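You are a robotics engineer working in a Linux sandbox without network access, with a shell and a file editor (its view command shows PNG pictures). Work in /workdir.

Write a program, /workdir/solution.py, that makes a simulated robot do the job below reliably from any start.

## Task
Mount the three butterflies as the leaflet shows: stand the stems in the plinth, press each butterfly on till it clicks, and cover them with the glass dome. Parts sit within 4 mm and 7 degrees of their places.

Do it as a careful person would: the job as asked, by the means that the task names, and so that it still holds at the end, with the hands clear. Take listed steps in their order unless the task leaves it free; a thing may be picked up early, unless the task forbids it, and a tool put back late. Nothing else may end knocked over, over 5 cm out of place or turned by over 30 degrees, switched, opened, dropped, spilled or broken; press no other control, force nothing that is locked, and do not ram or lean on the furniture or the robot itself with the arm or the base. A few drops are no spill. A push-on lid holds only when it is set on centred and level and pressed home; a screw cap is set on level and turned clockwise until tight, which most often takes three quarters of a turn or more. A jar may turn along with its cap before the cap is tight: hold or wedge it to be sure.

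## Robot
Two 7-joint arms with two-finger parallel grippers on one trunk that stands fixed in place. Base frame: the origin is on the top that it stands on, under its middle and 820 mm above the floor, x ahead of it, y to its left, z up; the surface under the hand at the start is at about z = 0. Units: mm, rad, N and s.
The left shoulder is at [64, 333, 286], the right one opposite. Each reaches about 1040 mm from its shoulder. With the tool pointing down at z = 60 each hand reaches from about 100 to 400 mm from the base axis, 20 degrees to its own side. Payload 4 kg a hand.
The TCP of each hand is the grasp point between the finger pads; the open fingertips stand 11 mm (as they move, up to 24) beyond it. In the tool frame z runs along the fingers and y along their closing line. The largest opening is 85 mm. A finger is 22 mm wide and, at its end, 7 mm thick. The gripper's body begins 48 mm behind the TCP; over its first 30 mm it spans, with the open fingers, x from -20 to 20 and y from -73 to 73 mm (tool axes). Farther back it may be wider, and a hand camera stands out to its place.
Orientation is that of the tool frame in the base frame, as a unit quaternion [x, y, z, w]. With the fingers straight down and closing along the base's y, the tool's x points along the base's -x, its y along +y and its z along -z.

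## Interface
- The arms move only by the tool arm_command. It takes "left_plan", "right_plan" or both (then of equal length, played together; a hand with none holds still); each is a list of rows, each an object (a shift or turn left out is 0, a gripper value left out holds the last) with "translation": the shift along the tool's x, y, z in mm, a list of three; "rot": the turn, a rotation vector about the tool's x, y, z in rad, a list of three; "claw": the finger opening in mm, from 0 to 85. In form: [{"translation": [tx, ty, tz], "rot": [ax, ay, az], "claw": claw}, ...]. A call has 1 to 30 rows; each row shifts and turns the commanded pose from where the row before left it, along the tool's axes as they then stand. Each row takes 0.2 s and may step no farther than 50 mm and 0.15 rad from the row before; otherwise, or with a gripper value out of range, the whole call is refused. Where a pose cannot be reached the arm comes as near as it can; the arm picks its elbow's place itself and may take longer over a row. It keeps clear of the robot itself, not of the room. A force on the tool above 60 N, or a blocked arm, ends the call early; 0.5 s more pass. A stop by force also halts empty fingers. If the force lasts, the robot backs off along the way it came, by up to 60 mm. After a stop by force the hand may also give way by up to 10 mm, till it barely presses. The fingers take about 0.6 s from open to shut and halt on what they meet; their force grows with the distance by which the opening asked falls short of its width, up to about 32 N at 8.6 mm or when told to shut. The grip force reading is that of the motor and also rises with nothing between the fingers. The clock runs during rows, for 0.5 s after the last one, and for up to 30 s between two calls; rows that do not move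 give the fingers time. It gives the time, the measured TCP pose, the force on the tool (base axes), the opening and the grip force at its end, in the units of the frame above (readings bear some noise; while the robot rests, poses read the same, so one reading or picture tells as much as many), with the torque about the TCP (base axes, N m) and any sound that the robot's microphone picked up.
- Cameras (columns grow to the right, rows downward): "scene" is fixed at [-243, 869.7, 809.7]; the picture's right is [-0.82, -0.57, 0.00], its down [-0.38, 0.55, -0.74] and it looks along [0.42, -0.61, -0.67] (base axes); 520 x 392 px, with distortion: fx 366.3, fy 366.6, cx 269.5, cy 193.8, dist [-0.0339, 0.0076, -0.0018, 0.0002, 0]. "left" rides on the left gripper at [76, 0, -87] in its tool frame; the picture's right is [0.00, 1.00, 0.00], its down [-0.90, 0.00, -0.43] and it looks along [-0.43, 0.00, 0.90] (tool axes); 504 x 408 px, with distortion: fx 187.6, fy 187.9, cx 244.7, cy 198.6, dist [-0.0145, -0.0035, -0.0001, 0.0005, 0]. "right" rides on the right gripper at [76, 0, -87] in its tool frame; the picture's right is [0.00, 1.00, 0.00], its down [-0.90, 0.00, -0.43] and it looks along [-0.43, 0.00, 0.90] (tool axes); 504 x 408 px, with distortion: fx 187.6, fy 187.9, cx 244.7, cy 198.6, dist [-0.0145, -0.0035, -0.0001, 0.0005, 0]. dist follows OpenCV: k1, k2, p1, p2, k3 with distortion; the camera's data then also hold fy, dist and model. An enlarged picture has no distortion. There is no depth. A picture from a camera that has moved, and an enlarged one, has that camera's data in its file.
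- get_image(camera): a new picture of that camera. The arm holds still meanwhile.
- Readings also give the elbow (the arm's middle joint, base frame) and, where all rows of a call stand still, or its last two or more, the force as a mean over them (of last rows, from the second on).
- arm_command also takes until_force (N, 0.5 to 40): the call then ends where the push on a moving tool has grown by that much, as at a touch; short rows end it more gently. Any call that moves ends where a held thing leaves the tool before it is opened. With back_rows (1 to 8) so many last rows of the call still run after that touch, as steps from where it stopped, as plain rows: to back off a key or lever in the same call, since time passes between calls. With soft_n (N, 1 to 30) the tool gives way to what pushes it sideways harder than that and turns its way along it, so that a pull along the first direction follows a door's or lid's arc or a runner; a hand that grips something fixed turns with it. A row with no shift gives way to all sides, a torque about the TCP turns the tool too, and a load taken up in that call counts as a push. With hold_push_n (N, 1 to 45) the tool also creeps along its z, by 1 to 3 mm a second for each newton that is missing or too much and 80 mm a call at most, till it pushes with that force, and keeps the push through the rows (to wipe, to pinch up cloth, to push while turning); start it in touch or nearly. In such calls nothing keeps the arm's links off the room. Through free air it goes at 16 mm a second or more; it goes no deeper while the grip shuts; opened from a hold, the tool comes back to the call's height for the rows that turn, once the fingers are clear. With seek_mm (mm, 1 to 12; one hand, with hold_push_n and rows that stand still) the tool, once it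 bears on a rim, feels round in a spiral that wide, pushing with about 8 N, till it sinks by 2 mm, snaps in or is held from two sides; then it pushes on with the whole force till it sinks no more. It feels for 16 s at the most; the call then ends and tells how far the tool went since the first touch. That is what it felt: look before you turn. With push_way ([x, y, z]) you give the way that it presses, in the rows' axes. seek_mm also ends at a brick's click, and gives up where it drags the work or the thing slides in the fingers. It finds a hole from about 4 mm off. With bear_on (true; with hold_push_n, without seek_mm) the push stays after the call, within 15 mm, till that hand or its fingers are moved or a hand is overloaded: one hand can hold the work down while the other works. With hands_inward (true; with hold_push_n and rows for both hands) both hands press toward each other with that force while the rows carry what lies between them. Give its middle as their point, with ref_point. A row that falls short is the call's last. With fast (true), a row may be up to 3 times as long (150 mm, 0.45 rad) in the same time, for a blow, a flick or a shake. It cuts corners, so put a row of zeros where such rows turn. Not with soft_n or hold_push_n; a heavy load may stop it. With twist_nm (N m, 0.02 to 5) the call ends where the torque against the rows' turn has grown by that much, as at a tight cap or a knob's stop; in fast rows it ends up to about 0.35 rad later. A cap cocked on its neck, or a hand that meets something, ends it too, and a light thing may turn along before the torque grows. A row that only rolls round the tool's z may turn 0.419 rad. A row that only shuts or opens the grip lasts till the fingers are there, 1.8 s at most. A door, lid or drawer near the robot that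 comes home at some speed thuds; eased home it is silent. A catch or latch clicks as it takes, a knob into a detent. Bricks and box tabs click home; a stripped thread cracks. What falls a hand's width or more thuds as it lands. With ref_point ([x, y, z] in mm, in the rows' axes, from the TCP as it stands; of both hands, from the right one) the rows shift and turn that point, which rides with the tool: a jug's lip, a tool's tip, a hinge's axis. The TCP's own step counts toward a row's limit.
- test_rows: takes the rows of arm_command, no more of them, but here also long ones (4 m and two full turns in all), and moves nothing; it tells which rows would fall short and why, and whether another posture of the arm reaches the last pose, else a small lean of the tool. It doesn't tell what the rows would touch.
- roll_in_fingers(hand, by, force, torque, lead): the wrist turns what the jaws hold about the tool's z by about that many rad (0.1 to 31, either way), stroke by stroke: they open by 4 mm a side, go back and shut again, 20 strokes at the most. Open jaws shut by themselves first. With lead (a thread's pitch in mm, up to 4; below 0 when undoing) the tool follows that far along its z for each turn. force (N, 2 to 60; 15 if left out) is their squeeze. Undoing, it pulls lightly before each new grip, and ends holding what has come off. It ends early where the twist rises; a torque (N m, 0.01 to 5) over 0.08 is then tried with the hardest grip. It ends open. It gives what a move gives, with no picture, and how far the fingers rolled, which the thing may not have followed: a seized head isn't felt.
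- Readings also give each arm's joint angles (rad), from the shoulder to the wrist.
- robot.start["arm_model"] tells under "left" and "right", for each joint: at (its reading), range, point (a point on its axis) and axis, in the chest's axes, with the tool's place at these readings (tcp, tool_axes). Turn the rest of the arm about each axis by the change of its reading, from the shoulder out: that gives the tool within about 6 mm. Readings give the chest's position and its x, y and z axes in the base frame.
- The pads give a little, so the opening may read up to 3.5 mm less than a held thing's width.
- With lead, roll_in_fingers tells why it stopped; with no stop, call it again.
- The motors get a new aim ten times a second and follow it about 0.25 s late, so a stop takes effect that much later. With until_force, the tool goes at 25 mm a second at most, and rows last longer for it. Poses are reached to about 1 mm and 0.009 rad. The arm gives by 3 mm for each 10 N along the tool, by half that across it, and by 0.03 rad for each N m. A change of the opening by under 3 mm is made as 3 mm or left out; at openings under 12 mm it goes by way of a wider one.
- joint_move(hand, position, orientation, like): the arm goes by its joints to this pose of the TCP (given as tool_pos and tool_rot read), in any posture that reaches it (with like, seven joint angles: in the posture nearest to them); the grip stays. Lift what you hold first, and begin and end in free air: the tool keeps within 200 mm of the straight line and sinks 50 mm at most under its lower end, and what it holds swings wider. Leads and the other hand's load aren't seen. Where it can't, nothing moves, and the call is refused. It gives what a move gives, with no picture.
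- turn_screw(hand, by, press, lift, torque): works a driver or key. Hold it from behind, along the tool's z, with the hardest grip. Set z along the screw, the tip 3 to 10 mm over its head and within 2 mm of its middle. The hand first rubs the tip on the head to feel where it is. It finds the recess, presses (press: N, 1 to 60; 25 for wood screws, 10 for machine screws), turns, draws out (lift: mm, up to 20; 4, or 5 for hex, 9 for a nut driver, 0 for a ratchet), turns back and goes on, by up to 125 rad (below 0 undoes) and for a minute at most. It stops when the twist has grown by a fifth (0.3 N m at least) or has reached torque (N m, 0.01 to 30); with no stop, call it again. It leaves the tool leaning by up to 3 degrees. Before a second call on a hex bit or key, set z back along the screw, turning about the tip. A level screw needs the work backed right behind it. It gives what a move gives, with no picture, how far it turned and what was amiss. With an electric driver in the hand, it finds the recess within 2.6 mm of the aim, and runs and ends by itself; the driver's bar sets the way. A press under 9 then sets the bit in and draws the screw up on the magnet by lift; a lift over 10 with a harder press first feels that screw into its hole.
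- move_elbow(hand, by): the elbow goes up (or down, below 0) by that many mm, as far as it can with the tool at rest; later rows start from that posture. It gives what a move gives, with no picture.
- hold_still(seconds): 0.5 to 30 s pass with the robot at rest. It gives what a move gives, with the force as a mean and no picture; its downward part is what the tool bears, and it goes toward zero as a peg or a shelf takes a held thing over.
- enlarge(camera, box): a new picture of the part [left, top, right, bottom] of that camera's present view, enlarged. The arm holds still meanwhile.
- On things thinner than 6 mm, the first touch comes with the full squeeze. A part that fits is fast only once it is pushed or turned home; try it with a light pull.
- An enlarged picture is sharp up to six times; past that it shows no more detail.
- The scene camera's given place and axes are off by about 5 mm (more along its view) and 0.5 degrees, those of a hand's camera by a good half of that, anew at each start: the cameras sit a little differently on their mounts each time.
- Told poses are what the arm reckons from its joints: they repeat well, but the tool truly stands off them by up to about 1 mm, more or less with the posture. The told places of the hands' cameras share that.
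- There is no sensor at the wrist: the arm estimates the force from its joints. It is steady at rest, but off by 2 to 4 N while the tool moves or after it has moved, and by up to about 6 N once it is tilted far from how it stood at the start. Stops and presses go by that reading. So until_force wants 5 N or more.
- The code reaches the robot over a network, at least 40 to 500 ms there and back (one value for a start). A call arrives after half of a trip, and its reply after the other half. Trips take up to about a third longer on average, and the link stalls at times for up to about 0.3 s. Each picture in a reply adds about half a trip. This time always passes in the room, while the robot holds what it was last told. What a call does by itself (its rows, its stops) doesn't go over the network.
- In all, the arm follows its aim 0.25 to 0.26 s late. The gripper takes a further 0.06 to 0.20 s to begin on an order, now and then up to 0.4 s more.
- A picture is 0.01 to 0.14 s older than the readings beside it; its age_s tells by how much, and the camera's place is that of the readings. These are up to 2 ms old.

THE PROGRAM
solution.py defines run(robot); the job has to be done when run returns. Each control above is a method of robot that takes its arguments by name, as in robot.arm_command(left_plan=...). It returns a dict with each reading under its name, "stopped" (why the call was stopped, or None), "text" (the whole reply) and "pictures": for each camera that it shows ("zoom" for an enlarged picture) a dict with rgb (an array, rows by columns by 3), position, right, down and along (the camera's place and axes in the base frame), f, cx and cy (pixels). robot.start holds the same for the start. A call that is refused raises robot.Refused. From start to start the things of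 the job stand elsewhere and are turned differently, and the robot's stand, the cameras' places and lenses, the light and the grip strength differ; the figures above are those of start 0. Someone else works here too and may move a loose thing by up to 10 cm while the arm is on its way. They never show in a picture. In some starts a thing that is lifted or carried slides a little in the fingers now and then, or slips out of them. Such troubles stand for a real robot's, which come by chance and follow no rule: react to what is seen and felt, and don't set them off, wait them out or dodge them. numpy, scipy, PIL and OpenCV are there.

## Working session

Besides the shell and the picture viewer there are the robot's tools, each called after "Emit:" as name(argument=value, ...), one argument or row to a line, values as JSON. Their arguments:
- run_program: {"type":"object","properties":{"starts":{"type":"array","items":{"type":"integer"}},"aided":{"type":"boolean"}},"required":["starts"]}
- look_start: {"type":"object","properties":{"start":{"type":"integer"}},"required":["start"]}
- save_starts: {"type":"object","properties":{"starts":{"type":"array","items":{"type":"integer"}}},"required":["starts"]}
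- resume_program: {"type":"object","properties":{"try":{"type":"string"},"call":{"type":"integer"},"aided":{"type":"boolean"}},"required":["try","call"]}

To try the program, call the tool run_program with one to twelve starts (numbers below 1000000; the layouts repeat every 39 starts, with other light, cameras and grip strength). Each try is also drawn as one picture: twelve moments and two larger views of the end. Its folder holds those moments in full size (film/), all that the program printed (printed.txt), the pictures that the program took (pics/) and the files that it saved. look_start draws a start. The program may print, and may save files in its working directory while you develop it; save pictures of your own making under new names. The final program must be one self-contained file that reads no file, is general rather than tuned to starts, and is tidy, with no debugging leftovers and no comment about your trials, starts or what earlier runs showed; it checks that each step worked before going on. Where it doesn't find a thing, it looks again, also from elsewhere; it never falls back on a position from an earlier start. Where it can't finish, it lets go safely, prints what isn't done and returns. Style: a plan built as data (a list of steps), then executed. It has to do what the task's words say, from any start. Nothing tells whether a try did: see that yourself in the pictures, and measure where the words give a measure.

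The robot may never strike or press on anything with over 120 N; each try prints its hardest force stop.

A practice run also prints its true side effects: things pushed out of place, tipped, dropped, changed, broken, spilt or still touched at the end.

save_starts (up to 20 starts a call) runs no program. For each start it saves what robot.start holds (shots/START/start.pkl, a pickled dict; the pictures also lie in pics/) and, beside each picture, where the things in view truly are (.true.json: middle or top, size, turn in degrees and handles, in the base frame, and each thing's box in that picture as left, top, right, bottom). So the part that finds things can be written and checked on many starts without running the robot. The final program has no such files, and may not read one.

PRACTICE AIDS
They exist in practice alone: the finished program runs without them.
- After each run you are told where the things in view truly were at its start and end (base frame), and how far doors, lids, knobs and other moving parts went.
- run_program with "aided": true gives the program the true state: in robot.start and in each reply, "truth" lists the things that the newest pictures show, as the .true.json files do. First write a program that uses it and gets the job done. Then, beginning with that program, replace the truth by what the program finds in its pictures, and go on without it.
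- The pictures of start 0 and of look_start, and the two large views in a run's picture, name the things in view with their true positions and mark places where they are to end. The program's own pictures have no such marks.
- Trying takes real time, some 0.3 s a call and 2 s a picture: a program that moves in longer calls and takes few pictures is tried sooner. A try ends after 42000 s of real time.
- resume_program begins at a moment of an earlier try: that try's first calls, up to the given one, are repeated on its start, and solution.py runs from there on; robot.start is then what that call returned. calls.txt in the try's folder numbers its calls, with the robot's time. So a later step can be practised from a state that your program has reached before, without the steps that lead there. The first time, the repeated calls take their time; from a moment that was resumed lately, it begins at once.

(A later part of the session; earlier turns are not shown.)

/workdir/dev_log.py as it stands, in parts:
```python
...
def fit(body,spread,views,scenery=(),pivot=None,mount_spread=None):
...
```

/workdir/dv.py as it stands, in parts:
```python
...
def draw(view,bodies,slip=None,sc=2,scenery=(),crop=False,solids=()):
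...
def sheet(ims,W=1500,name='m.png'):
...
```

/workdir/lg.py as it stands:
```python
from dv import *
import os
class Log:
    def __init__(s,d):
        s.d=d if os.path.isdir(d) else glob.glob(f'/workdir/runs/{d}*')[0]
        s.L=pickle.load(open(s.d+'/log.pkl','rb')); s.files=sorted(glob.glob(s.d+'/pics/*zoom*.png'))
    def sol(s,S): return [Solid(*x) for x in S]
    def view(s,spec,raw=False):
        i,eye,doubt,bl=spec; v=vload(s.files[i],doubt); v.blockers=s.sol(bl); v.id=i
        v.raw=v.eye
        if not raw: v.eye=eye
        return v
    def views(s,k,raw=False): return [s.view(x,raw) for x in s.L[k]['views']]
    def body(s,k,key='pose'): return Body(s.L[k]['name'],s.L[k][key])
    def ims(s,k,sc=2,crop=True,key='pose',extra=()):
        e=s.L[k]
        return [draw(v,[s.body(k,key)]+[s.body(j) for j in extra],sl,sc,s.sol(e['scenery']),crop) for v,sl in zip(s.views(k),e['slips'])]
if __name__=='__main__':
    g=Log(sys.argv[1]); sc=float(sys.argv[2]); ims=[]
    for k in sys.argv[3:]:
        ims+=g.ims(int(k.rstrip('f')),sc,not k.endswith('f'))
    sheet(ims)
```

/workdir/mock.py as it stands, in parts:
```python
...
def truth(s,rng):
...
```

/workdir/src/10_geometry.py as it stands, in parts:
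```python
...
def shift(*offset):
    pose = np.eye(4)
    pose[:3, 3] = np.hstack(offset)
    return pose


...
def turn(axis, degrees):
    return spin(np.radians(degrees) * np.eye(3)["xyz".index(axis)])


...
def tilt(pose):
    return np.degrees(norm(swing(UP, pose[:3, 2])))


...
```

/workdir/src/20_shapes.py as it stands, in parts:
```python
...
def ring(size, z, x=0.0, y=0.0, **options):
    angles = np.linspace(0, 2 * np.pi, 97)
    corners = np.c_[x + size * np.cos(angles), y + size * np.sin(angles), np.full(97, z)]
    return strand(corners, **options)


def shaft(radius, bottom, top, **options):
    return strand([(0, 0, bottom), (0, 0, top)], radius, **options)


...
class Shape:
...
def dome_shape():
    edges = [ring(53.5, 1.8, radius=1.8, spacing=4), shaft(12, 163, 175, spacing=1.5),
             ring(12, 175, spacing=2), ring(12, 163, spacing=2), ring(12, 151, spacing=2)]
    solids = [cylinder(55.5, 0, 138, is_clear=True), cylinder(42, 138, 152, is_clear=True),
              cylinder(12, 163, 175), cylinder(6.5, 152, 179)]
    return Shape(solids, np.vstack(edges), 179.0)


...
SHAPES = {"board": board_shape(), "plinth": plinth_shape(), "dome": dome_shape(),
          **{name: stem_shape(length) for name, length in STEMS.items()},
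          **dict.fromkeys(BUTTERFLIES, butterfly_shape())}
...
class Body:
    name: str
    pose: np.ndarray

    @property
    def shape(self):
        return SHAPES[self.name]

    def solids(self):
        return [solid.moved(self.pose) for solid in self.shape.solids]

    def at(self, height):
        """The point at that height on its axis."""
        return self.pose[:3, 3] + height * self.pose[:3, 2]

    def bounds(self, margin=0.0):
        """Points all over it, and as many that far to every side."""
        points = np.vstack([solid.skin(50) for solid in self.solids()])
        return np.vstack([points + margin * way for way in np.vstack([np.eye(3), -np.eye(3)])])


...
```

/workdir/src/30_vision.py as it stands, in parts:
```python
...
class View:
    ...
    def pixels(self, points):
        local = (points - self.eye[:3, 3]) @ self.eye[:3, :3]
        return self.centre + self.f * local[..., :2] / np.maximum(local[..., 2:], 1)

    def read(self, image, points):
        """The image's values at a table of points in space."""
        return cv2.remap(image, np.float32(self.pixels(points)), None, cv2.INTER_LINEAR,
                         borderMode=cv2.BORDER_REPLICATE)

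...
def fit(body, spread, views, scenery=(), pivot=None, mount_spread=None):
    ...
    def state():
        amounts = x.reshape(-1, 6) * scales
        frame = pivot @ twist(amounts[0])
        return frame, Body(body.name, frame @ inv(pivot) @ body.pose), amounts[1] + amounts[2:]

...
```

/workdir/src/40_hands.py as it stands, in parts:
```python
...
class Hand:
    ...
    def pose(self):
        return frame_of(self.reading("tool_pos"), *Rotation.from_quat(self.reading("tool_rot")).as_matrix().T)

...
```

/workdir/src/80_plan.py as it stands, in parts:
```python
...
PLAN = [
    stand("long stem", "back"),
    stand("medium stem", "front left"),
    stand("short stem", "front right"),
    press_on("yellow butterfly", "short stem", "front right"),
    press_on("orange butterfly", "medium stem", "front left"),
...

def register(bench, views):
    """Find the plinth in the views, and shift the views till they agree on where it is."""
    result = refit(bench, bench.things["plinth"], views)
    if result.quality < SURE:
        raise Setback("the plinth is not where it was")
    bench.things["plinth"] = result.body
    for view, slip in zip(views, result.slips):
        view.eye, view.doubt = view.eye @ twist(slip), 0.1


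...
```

View /workdir/m.png

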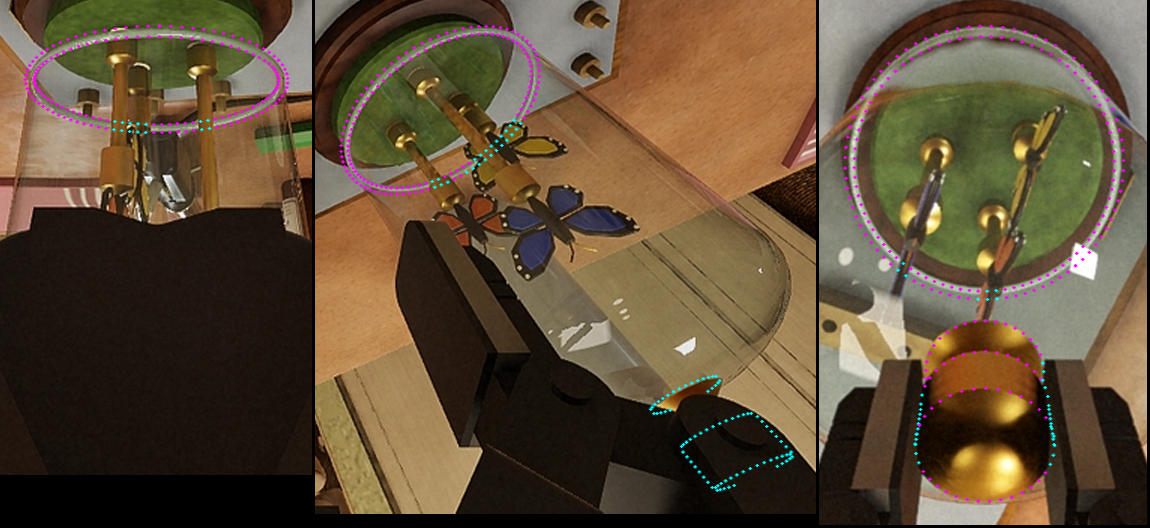

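```bash
cd /workdir && cat > t17.py <<'E'
from lg import *
import itertools
G=[Log(r) for r in ('016_start3','017_start0','017_start14')]
cases=[(g,k) for g in G for k,e in enumerate(g.L) if e['name']=='dome' and e['quality']>.45 and e['truth'] is not None]
data=[(g.L[k],g.views(k),g.sol(g.L[k]['scenery']),g.d[-8:],k) for g,k in cases]
print(len(data))
pickle.dump(None,open('/dev/null','wb'))
def knob(): return [shaft(12, 163, 175, spacing=1.5), ring(12, 175, spacing=2), ring(12, 163, spacing=2), ring(12, 151, spacing=2)]
def test(edges,label,verbose=False):
    SHAPES['dome'].edges=np.vstack(edges); Q=[];E=[]
    for e,V,S,d,k in data:
        F=fit(Body('dome',e['pose0']),e['spread'],V,S,e['pivot'])
        Q.append(F.quality); err=F.body.at(179/2)-e['truth']['centre']; E.append(err)
        if verbose: print(d,k,e['tag'][0],'q %.2f'%F.quality,F.shares,err,'tilt %.1f'%tilt(F.body.pose))
    print(label,'q mean %.3f min %.3f'%(np.mean(Q),min(Q)),'err',np.mean(E,0),np.std(E,0),flush=True)
if __name__=='__main__':
    test([ring(53.5,1.8,radius=1.8,spacing=4)]+knob(),'now',True)
    for R,r in itertools.product((52.5,53,53.5),(1.0,1.3,1.6)):
        test([ring(R,r,radius=r,spacing=4)]+knob(),(R,r))
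E
python3 t17.py; python3 lg.py 017_start14 3.2 125; python3 - <<'E'
import cv2
m=cv2.imread('/workdir/m.png'); print(m.shape)
E
```

```text
37
6_start3 23 find q 0.71 [0.73 0.69] [ 0.37 -2.02 -4.74] tilt 0.5
6_start3 29 find q 0.71 [0.72 0.69] [ 1.38 -1.93 -4.48] tilt 0.5
6_start3 32 find q 0.73 [0.71 0.75] [ 0.07 -1.68 -4.41] tilt 0.9
6_start3 36 find q 0.69 [0.61 0.76] [-0.2  -0.33 -2.22] tilt 0.4
6_start3 91 find q 0.72 [0.64 0.8 ] [-0.4  -0.25 -2.57] tilt 0.7
6_start3 101 find q 0.74 [0.68 0.8 ] [-0.35 -0.44 -2.65] tilt 0.7
6_start3 117 take q 0.68 [0.68 0.68] [-0.16 -0.38 -1.79] tilt 0.2
6_start3 119 gauge q 0.69 [0.87 0.75 0.54] [-0.43 -0.9   0.67] tilt 0.4
6_start3 121 gauge q 0.57 [0.51 0.62 0.58] [-1.31 -0.72 -1.36] tilt 0.3
6_start3 129 inspect q 0.66 [0.69 0.63] [-0.72 -0.09 -0.7 ] tilt 0.1
7_start0 23 find q 0.56 [0.54 0.58] [ 0.6  -2.01 -3.15] tilt 0.7
7_start0 29 find q 0.57 [0.54 0.6 ] [-3.35  1.59 -5.95] tilt 0.1
7_start0 32 find q 0.71 [0.69 0.72] [-3.02  0.88 -5.43] tilt 0.4
7_start0 36 find q 0.69 [0.68 0.71] [-1.51  0.3  -2.22] tilt 0.1
7_start0 116 take q 0.62 [0.62 0.62] [-0.81  0.46 -2.16] tilt 0.1
7_start0 139 take q 0.68 [0.71 0.66] [-1.59 -0.3  -2.48] tilt 0.2
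7_start0 141 gauge q 0.61 [0.82 0.66 0.46] [-0.35 -0.05  0.83] tilt 0.3
7_start0 143 gauge q 0.53 [0.53 0.53 0.54] [-2.07 -0.86 -0.77] tilt 0.3
7_start0 151 inspect q 0.61 [0.63 0.58] [-0.74 -0.22 -0.11] tilt 0.5
_start14 23 find q 0.71 [0.75 0.68] [ 1.97  0.91 -4.36] tilt 0.1
_start14 28 find q 0.72 [0.75 0.69] [ 0.71  2.26 -4.66] tilt 0.4
_start14 32 find q 0.87 [0.93 0.81] [ 0.83  2.42 -4.35] tilt 0.2
_start14 36 find q 0.66 [0.58 0.72] [-0.12  0.7  -2.7 ] tilt 0.7
_start14 121 take q 0.63 [0.66 0.61] [ 0.83  1.1  -1.63] tilt 0.6
_start14 123 gauge q 0.68 [0.81 0.76 0.54] [-0.07  0.55 -0.03] tilt 0.4
_start14 125 gauge q 0.51 [0.49 0.51 0.53] [ 0.26  0.54 -0.31] tilt 0.2
_start14 126 gauge q 0.51 [0.48 0.51 0.52] [ 0.2   0.51 -0.4 ] tilt 0.1
_start14 183 find q 0.73 [0.72 0.76] [-0.5   1.25 -3.29] tilt 0.2
_start14 215 find q 0.63 [0.58 0.74] [ 0.31  0.91 -1.96] tilt 0.7
_start14 269 find q 0.69 [0.66 0.75] [ 0.18  1.47 -3.12] tilt 0.1
_start14 278 find q 0.69 [0.66 0.75] [ 0.21  1.6  -3.21] tilt 0.1
_start14 287 find q 0.71 [0.68 0.75] [ 0.4   1.47 -3.09] tilt 0.1
_start14 296 find q 0.70 [0.68 0.75] [ 0.38  1.43 -2.96] tilt 0.1
_start14 305 find q 0.71 [0.68 0.76] [ 0.28  1.65 -3.09] tilt 0.1
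_start14 314 find q 0.70 [0.67 0.76] [ 0.21  1.67 -3.3 ] tilt 0.2
_start14 323 find q 0.70 [0.68 0.74] [ 0.47  1.18 -2.85] tilt 0.1
_start14 332 find q 0.70 [0.68 0.75] [ 0.58  0.41 -2.19] tilt 0.2
now q mean 0.668 min 0.506 err [-0.2   0.35 -2.52] [1.06 1.15 1.64]
(52.5, 1.0) q mean 0.779 min 0.553 err [-0.09  0.2  -1.48] [0.96 0.94 1.95]
(52.5, 1.3) q mean 0.797 min 0.559 err [ 0.02  0.03 -1.48] [0.94 1.17 1.84]
(52.5, 1.6) q mean 0.753 min 0.555 err [ 0.12 -0.28 -1.59] [0.99 1.27 1.75]
(53, 1.0) q mean 0.758 min 0.547 err [-0.07  0.34 -2.35] [0.87 1.34 1.8 ]
(53, 1.3) q mean 0.783 min 0.553 err [-0.14  0.27 -2.37] [0.93 1.33 1.65]
(53, 1.6) q mean 0.740 min 0.555 err [-0.07  0.17 -2.18] [1.03 1.26 1.61]
(53.5, 1.0) q mean 0.717 min 0.497 err [ 0.06 -0.26 -1.64] [0.84 0.85 1.97]
(53.5, 1.3) q mean 0.729 min 0.536 err [ 0.1  -0.22 -1.93] [0.99 1.31 2.05]
(53.5, 1.6) q mean 0.699 min 0.534 err [-0.08  0.09 -2.28] [1.14 1.43 1.57]
(3096, 1015, 3)
```

View /workdir/m.png

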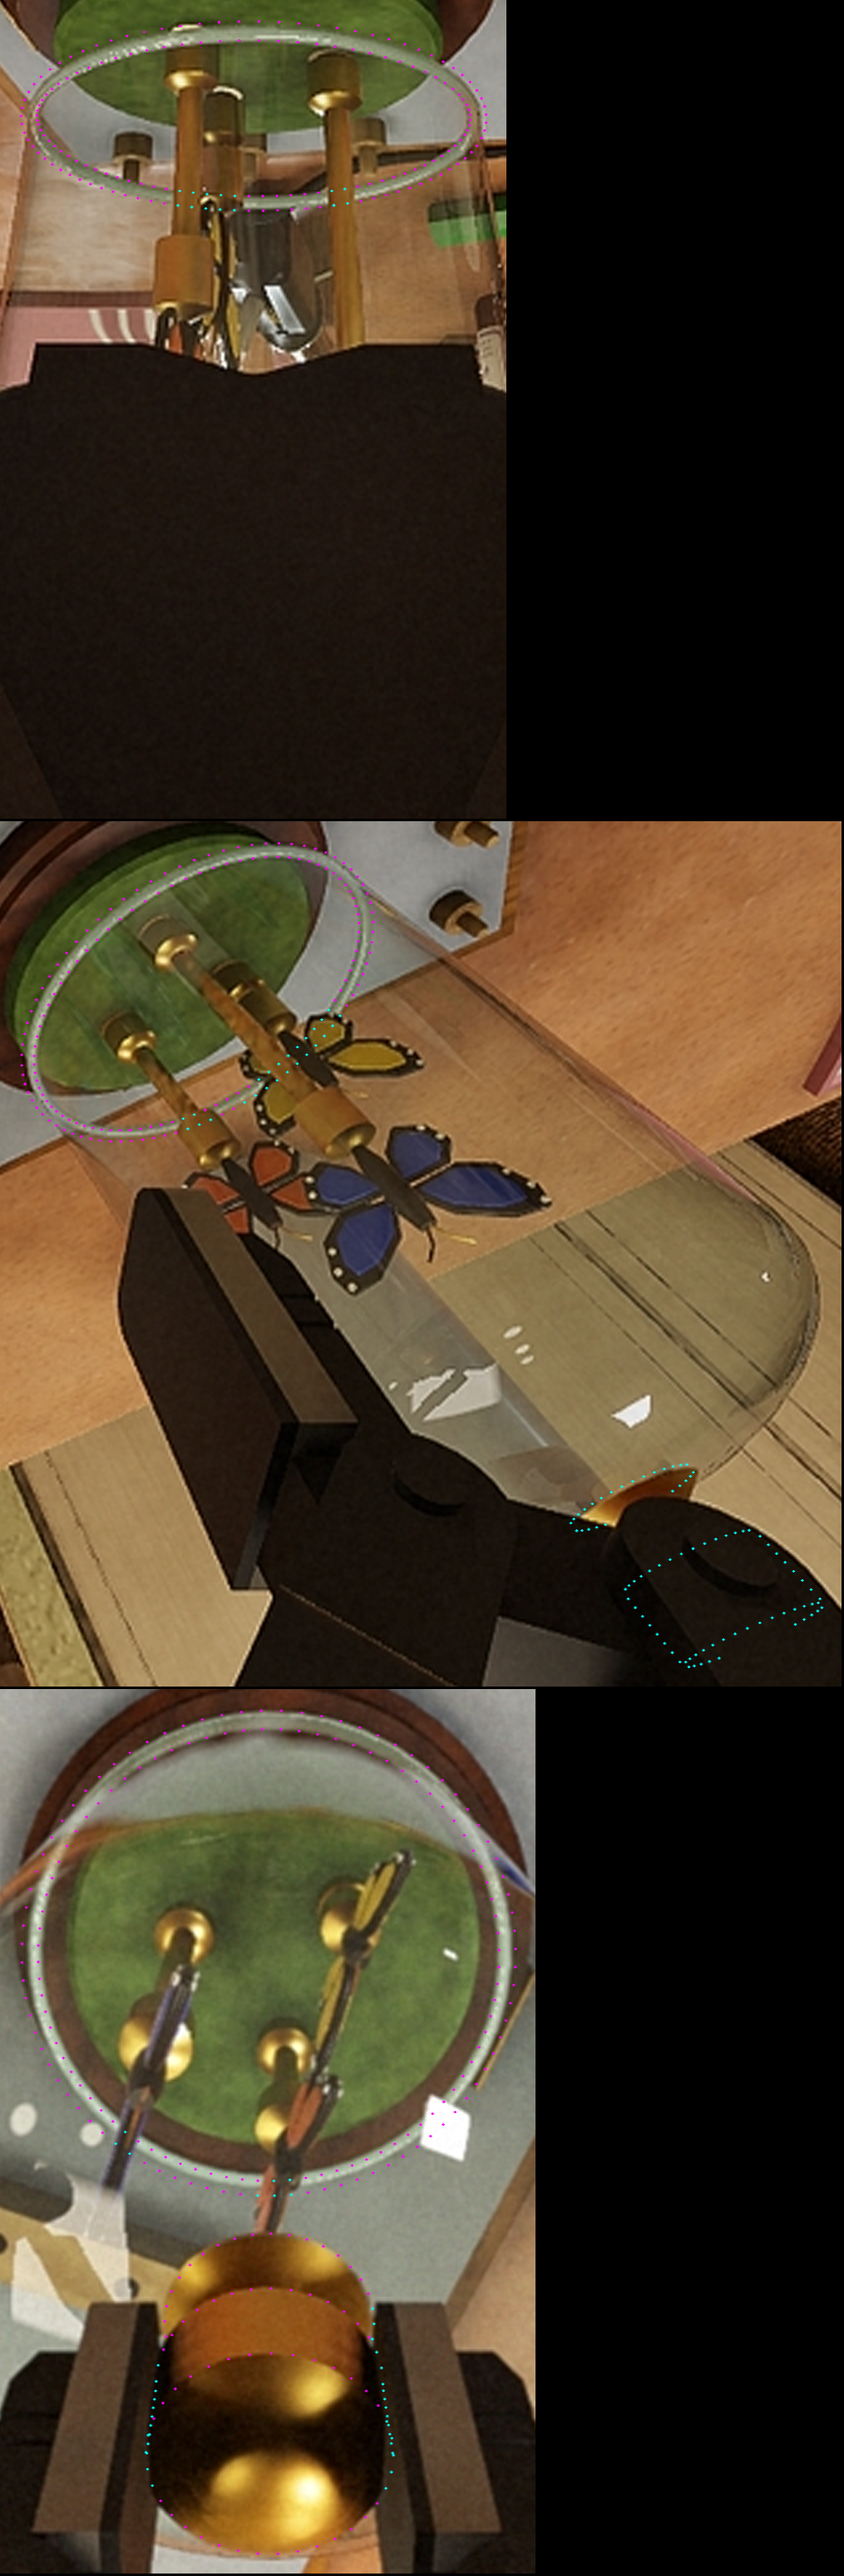

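```bash
cd /workdir && cat > t18.py <<'E'
from t17 import *
import t17
t17.data[:]=[d for d in data if d[4]>=36 and not (d[3]=='_start14' and d[4]>220)]
print(len(t17.data))
for R,r,z in [(52,1.3,1.3),(52.25,1.3,1.3),(52.5,1.3,1.3),(52.75,1.3,1.3),(52.5,1.15,1.3),(52.5,1.45,1.3),(52.5,1.3,2),(52.5,1.3,.5),(52.25,1.3,2)]:
    test([ring(R,z,radius=r,spacing=4)]+knob(),(R,r,z))
test([ring(52.5,1.3,radius=1.3,spacing=4)]+knob(),'v',True)
for a,b,c,s in [(162,174,151,12),(164,176,151,12),(163,175,152,12),(163,175,150,12),(163,175,151,11.7),(163,175,151,12.3)]:
    test([ring(52.5,1.3,radius=1.3,spacing=4),shaft(s,a,b,spacing=1.5),ring(s,a,spacing=2),ring(s,b,spacing=2),ring(s,c,spacing=2)],(a,b,c,s))
E
python3 t18.py
```

```text
37
20
(52, 1.3, 1.3) q mean 0.754 min 0.643 err [ 0.14 -0.06  0.24] [0.69 0.34 1.09]
(52.25, 1.3, 1.3) q mean 0.791 min 0.666 err [ 0.02 -0.04  0.08] [0.56 0.21 0.84]
(52.5, 1.3, 1.3) q mean 0.813 min 0.670 err [-0.13 -0.05 -0.43] [0.55 0.33 0.97]
(52.75, 1.3, 1.3) q mean 0.814 min 0.666 err [-0.31  0.01 -0.96] [0.57 0.47 1.21]
(52.5, 1.15, 1.3) q mean 0.805 min 0.626 err [-0.14  0.01 -0.4 ] [0.57 0.34 0.96]
(52.5, 1.45, 1.3) q mean 0.809 min 0.695 err [-0.16 -0.1  -0.65] [0.51 0.42 1.09]
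(52.5, 1.3, 2) q mean 0.802 min 0.667 err [-0.13 -0.06 -0.76] [0.6  0.36 0.77]
(52.5, 1.3, 0.5) q mean 0.820 min 0.661 err [-0.2   0.09 -0.35] [0.68 0.4  1.55]
(52.25, 1.3, 2) q mean 0.791 min 0.667 err [ 0.04 -0.11 -0.26] [0.56 0.32 0.56]
6_start3 36 find q 0.89 [0.89 0.88] [-0.14 -0.4  -1.4 ] tilt 0.2
6_start3 91 find q 0.87 [0.88 0.87] [-0.19 -0.38 -1.2 ] tilt 0.2
6_start3 101 find q 0.90 [0.9  0.89] [-0.13 -0.67 -1.41] tilt 0.2
6_start3 117 take q 0.78 [0.77 0.79] [ 0.65 -0.15 -0.21] tilt 0.1
6_start3 119 gauge q 0.79 [0.81 0.76 0.79] [ 0.2  -0.78  1.4 ] tilt 0.3
6_start3 121 gauge q 0.80 [0.78 0.8  0.81] [ 0.03 -0.23 -0.08] tilt 0.3
6_start3 129 inspect q 0.88 [0.89 0.87] [ 0.1   0.04 -0.22] tilt 0.1
7_start0 36 find q 0.84 [0.82 0.86] [-1.32  0.14 -1.18] tilt 0.2
7_start0 116 take q 0.80 [0.81 0.78] [-0.6   0.21 -1.29] tilt 0.1
7_start0 139 take q 0.86 [0.9  0.82] [-1.25 -0.02 -1.88] tilt 0.0
7_start0 141 gauge q 0.67 [0.67 0.56 0.73] [-0.8  -0.15  1.14] tilt 0.2
7_start0 143 gauge q 0.68 [0.7  0.58 0.75] [-0.85 -0.2   0.65] tilt 0.3
7_start0 151 inspect q 0.75 [0.68 0.81] [-0.19 -0.16  0.04] tilt 0.1
_start14 36 find q 0.77 [0.76 0.78] [-0.06  0.23 -1.96] tilt 0.1
_start14 121 take q 0.81 [0.86 0.77] [ 0.22  0.52 -1.34] tilt 0.1
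_start14 123 gauge q 0.81 [0.83 0.83 0.79] [ 0.14 -0.09  0.69] tilt 0.4
_start14 125 gauge q 0.82 [0.79 0.84 0.83] [0.56 0.12 0.28] tilt 0.2
_start14 126 gauge q 0.82 [0.79 0.84 0.83] [0.55 0.11 0.28] tilt 0.2
_start14 183 find q 0.88 [0.88 0.89] [ 0.23  0.34 -0.17] tilt 0.1
_start14 215 find q 0.86 [0.82 0.93] [ 0.27  0.47 -0.81] tilt 0.2
v q mean 0.813 min 0.670 err [-0.13 -0.05 -0.43] [0.55 0.33 0.97]
(162, 174, 151, 12) q mean 0.791 min 0.671 err [-0.11 -0.08 -0.02] [0.6  0.45 0.81]
(164, 176, 151, 12) q mean 0.800 min 0.651 err [-0.22  0.09 -1.12] [0.65 0.39 1.54]
(163, 175, 152, 12) q mean 0.800 min 0.674 err [-0.04 -0.06 -0.42] [0.66 0.34 0.99]
(163, 175, 150, 12) q mean 0.795 min 0.666 err [-0.18 -0.03 -0.51] [0.6  0.36 1.03]
(163, 175, 151, 11.7) q mean 0.801 min 0.670 err [-0.05  0.   -0.19] [0.59 0.35 0.9 ]
(163, 175, 151, 12.3) q mean 0.787 min 0.655 err [-0.27 -0.   -0.92] [0.68 0.54 1.56]
```

```bash
cd /workdir && python3 - <<'E'
import re
def sub(f,a,b,n=1):
    s=open('src/'+f).read(); assert s.count(a)>=1,(f,a); open('src/'+f,'w').write(s.replace(a,b) if n==0 else s.replace(a,b,n))
sub('20_shapes.py','ring(53.5, 1.8, radius=1.8, spacing=4)','ring(52.4, 1.6, radius=1.3, spacing=4)')
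sub('20_shapes.py','''    pose: np.ndarray

    @property
    def shape(self):
        return SHAPES[self.name]
''','''    pose: np.ndarray
    shape: Shape = None

    def __post_init__(self):
        self.shape = self.shape or SHAPES[self.name]

    def moved(self, motion):
        return replace(self, pose=motion @ self.pose)
''')
sub('30_vision.py','Body(body.name, frame @ inv(pivot) @ body.pose)','body.moved(frame @ inv(pivot))')
E
cat > ed.py <<'E'
def sub(f,a,b):
    s=open('/workdir/src/'+f).read(); assert s.count(a)==1,(f,s.count(a),a); open('/workdir/src/'+f,'w').write(s.replace(a,b))
E
cat > t19.py <<'E'
from lg import *
def with_stems(plinth, steps):
    edges, solids = [plinth.shape.edges], list(plinth.shape.solids)
    for st in steps:
        e=SHAPES[st.part].edges
        edges.append(e[abs(e[:, 2] - 26.5) < 5] + np.r_[st.spot, np.zeros(10)])
        solids += [solid.moved(shift(st.spot)) for solid in SHAPES[st.part].solids]
    return replace(plinth, shape=Shape(solids, np.vstack(edges)))
yaw=lambda b:np.degrees(np.arctan2(-b.pose[0,1],b.pose[1,1]))
for r in ('016_start3','017_start0','017_start14'):
    g=Log(r)
    for k,e in enumerate(g.L):
        if e['tag'][0]=='register':
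            S=g.sol(e['scenery']); V=g.views(k); P=e['pose0']
            steps=[];S2=list(S)
            for st in PLAN[:3]:
                p=(P@shift(st.spot))[:3,3]
                own=[s for s in S if s.is_round and s.half[0] in (3,2,6.4) and norm((s.frame[:3,3]-p)[:2])<6 and s.frame[2,3]-s.half[2]<p[2]+25]
                if own: steps.append(st); S2=[s for s in S2 if not any(s is o for o in own)]
            F=fit(with_stems(Body('plinth',P),steps),e['spread'],V,S2,e['pivot'])
            F2=fit(with_stems(Body('plinth',P@turn('z',25)),steps),[2,2,.3,0,0,20],V,S2)
            print(r,k,len(steps),'truth',e['truth'] and e['truth']['yaw'],'old %.1f q %.2f new %.1f q %.2f wide %.1f q %.2f'%(yaw(g.body(k)),e['quality'],yaw(F.body),F.quality,yaw(F2.body),F2.quality),F.body.at(0)-g.body(k).at(0))
E
python3 t19.py; grep -h 'gap' runs/017_start14/printed.txt | awk '{for(i=1;i<=NF;i++) if($i=="gap") print $(i+1)}' | sort -n | uniq -c | head -30 | tr '\n' ' '
```

```text
016_start3 53 0 truth -90.0 old -0.0 q 0.91 new -0.0 q 0.91 wide 24.3 q 0.57 [0. 0. 0.]
016_start3 55 1 truth -90.0 old 0.0 q 0.86 new 0.1 q 0.78 wide 24.4 q 0.55 [0.02 0.03 0.  ]
016_start3 58 1 truth -90.0 old 0.0 q 0.89 new 0.0 q 0.80 wide 31.2 q 0.53 [-0.01 -0.01  0.  ]
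016_start3 60 2 truth -90.0 old -0.1 q 0.88 new -0.3 q 0.79 wide 32.7 q 0.53 [-0.08 -0.03  0.03]
016_start3 64 2 truth -90.0 old 0.2 q 0.85 new -0.2 q 0.76 wide 24.1 q 0.53 [-0.03 -0.04  0.03]
016_start3 66 3 truth -90.0 old 0.7 q 0.84 new 0.4 q 0.74 wide 19.6 q 0.53 [-0.05 -0.08  0.04]
016_start3 71 3 truth -90.0 old 1.8 q 0.78 new 0.6 q 0.67 wide 37.0 q 0.47 [ 0.    0.03 -0.02]
016_start3 74 3 truth -90.0 old -0.0 q 0.80 new 0.7 q 0.68 wide 28.5 q 0.49 [0.06 0.03 0.02]
016_start3 80 3 truth -90.0 old 1.0 q 0.84 new 0.6 q 0.75 wide 25.6 q 0.53 [ 0.   -0.08  0.05]
016_start3 83 3 truth -90.0 old 0.7 q 0.83 new 0.8 q 0.74 wide 26.9 q 0.54 [ 0.11 -0.06  0.01]
016_start3 107 3 truth -90.0 old 2.2 q 0.85 new 0.6 q 0.73 wide 29.4 q 0.57 [ 0.17 -0.01 -0.02]
016_start3 110 3 truth -90.0 old 1.9 q 0.88 new 0.8 q 0.79 wide 29.4 q 0.62 [ 0.1  -0.04  0.  ]
016_start3 118 3 truth -90.0 old 1.8 q 0.76 new 0.5 q 0.70 wide 35.9 q 0.46 [ 0.02 -0.14 -0.02]
016_start3 120 3 truth -90.0 old 2.2 q 0.67 new 0.4 q 0.59 wide 13.3 q 0.42 [ 0.   -0.14 -0.05]
016_start3 122 3 truth -90.0 old 2.5 q 0.70 new 0.7 q 0.61 wide 25.1 q 0.42 [-0.04 -0.13 -0.07]
017_start0 90 0 truth -90.0 old 0.1 q 0.87 new 0.1 q 0.87 wide 24.1 q 0.55 [0. 0. 0.]
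017_start0 92 1 truth -90.0 old 0.1 q 0.87 new -0.0 q 0.79 wide 24.0 q 0.57 [0.01 0.01 0.  ]
017_start0 95 1 truth -90.0 old 0.3 q 0.86 new 0.2 q 0.78 wide 24.6 q 0.51 [ 0.   -0.01 -0.  ]
017_start0 97 2 truth -90.0 old 0.3 q 0.85 new 0.3 q 0.76 wide 31.6 q 0.50 [-0.09 -0.02  0.03]
017_start0 101 2 truth -90.0 old 0.6 q 0.83 new 0.5 q 0.74 wide 23.4 q 0.52 [0.02 0.03 0.02]
017_start0 103 3 truth -90.0 old 1.8 q 0.80 new 0.2 q 0.65 wide 27.6 q 0.50 [-0.03  0.09  0.  ]
017_start0 108 3 truth -90.0 old 0.4 q 0.76 new 0.6 q 0.64 wide 36.4 q 0.46 [0.04 0.05 0.02]
017_start0 111 3 truth -90.0 old 0.2 q 0.79 new 0.5 q 0.65 wide 27.2 q 0.47 [ 0.04 -0.03  0.  ]
017_start0 119 3 truth -90.0 old 0.5 q 0.80 new 0.3 q 0.66 wide 23.4 q 0.49 [-0.    0.09  0.01]
017_start0 122 3 truth -90.0 old 0.9 q 0.84 new 0.6 q 0.70 wide 22.7 q 0.55 [-0.03  0.03 -0.01]
017_start0 129 3 truth -90.0 old 0.9 q 0.83 new 0.7 q 0.68 wide 30.3 q 0.52 [0.03 0.01 0.04]
017_start0 132 3 truth -90.0 old 1.1 q 0.83 new 0.2 q 0.74 wide 36.3 q 0.58 [-0.06 -0.    0.04]
017_start0 140 3 truth -90.0 old 0.1 q 0.73 new 0.4 q 0.65 wide 34.7 q 0.48 [-0.01 -0.01 -0.01]
017_start0 142 3 truth -90.0 old 0.3 q 0.64 new 0.3 q 0.59 wide 9.5 q 0.46 [-0.08  0.15  0.01]
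017_start0 144 3 truth -90.0 old 0.3 q 0.65 new 0.2 q 0.59 wide 17.9 q 0.45 [-0.03  0.09  0.01]
017_start14 73 0 truth -90.0 old 0.1 q 0.90 new 0.1 q 0.90 wide 24.4 q 0.56 [0. 0. 0.]
017_start14 75 1 truth -90.0 old 0.2 q 0.87 new -0.2 q 0.81 wide 23.9 q 0.52 [ 0.09 -0.02  0.02]
017_start14 78 1 truth -90.0 old 0.1 q 0.91 new -0.1 q 0.87 wide 24.6 q 0.55 [ 0.04 -0.06  0.02]
017_start14 80 2 truth -90.0 old 0.1 q 0.89 new -0.4 q 0.83 wide 24.6 q 0.52 [ 0.01 -0.12  0.04]
017_start14 84 2 truth -90.0 old 0.3 q 0.87 new -0.2 q 0.82 wide 24.6 q 0.53 [ 0.06 -0.06  0.04]
017_start14 86 3 truth -90.0 old 1.1 q 0.82 new -1.7 q 0.75 wide 35.4 q 0.55 [-0.   -0.1   0.06]
017_start14 91 3 truth -90.0 old 0.9 q 0.77 new -1.4 q 0.70 wide 33.6 q 0.48 [-0.02  0.06  0.07]
017_start14 94 3 truth -90.0 old -0.1 q 0.81 new -0.3 q 0.74 wide 31.1 q 0.49 [ 0.06 -0.01  0.04]
017_start14 100 3 truth -90.0 old 0.6 q 0.83 new -0.6 q 0.76 wide 25.9 q 0.54 [ 0.02 -0.1   0.06]
017_start14 103 3 truth -90.0 old 2.2 q 0.84 new -0.1 q 0.77 wide 28.0 q 0.59 [ 0.08 -0.04 -0.02]
017_start14 111 3 truth -90.0 old 0.6 q 0.85 new -0.1 q 0.75 wide 31.6 q 0.53 [ 0.13 -0.09  0.01]
017_start14 114 3 truth -90.0 old 1.7 q 0.86 new 0.7 q 0.75 wide 18.7 q 0.57 [ 0.11  0.01 -0.  ]
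017_start14 122 3 truth -90.0 old 5.3 q 0.78 new 0.4 q 0.70 wide 21.6 q 0.48 [0.11 0.01 0.03]
017_start14 124 3 truth -90.0 old 3.0 q 0.74 new 0.6 q 0.64 wide 31.8 q 0.43 [ 0.1  -0.03  0.  ]
     36 4.8      23 5.7       6 14.4       8 14.7       8 15.6      26 15.9      13 23.1       3 33.6       4 33.9       5 45.9       6 50.7       3 56.4      13 84.9      48 85.2       2 86.1 
```

```bash
cd /workdir && cat > t20.py <<'E'
from lg import *
exec(open('t19.py').read().split("yaw=lambda")[0].split('\n',1)[1])
g=Log('017_start14'); ims=[]
for k in (91,):
    e=g.L[k]; V=g.views(k); P=e['pose']
    S=[s for s in g.sol(e['scenery']) if not(s.is_round and s.half[0] in (3,2,6.4))]
    F=fit(with_stems(Body('plinth',P),PLAN[:3]),e['spread'],V,S)
    for v,sl in zip(V,F.slips):
        im=draw(v,[F.body],sl,4,S,False); c=(v.pixels(F.body.at(30))*4).astype(int)
        ims.append(im[max(c[1]-220,0):c[1]+220,max(c[0]-240,0):c[0]+240])
sheet(ims)
E
python3 t20.py
```

```text
(no output)
```

View /workdir/m.png

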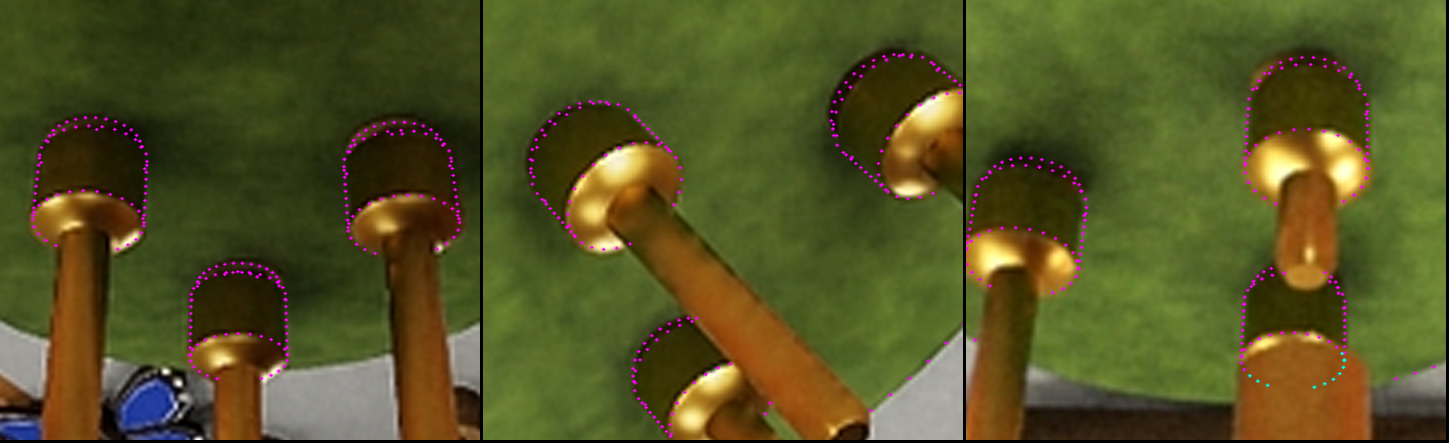

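```bash
cd /workdir && sed -i 's/abs(e\[:, 2\] - 26.5) < 5/e[:, 2] == 31/' t19.py && python3 t19.py | awk '{print $1,$2,$3,$7,$9,$11,$13,$17}' | column -c 200; for s in 5 16 31 32; do python3 - $s <<'E'
import sys
from mock import *
T=truth(int(sys.argv[1]),None); B=inv(T['board'].pose)
print(sys.argv[1],T['board'].at(0))
for n,b in T.items():
    if 'butter' in n or n=='dome': P=B@b.pose; print('  ',n,P[:3,3],'z',P[:3,2].round(2),'x',P[:3,0].round(2),round(tilt(P)))
E
done
```

```text
5 [ 275. -250.    0.]
   dome [ 11. 188.   8.] z [0. 0. 1.] x [-0.9  0.4  0. ] 0
   blue butterfly [ -79.1 -165.1   22.2] z [ 0.3 -0.9 -0.3] x [-0.1  0.3 -0.9] 109
   orange butterfly [  22. -171.   16.] z [0. 0. 1.] x [1. 0. 0.] 0
   yellow butterfly [ -20. -171.   16.] z [0. 0. 1.] x [1. 0. 0.] 0
16 [ 275. -250.    0.]
   dome [ 25. 199.   8.] z [0. 0. 1.] x [-0.8  0.5  0. ] 0
   blue butterfly [-108.  -137.9    9.6] z [ 0.7 -0.7  0. ] x [ 0. -0. -1.] 89
   orange butterfly [  22. -171.   16.] z [0. 0. 1.] x [1. 0. 0.] 0
   yellow butterfly [-103.   102.9   15.7] z [ 0.7 -0.7 -0.1] x [-0.1  0.1 -1. ] 97
31 [ 275. -250.    0.]
   dome [  9. 169.   8.] z [0. 0. 1.] x [0.6 0.8 0. ] 0
   blue butterfly [ -62. -171.   16.] z [0. 0. 1.] x [1. 0. 0.] 0
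   orange butterfly [-73.9 -88.   19.9] z [-0.9  0.  -0.4] x [ 0.4 -0.  -0.9] 114
   yellow butterfly [ -20. -171.   16.] z [0. 0. 1.] x [1. 0. 0.] 0
32 [ 275. -250.    0.]
   dome [-72. 191.  -2.] z [0. 0. 1.] x [-0.4 -0.9  0. ] 0
   blue butterfly [ -62. -171.   16.] z [0. 0. 1.] x [1. 0. 0.] 0
   orange butterfly [  22. -171.   16.] z [0. 0. 1.] x [1. 0. 0.] 0
   yellow butterfly [68.8 73.8 16.2] z [ 0.9 -0.5 -0.2] x [-0.2  0.1 -1. ] 101bash: column: command not found
```

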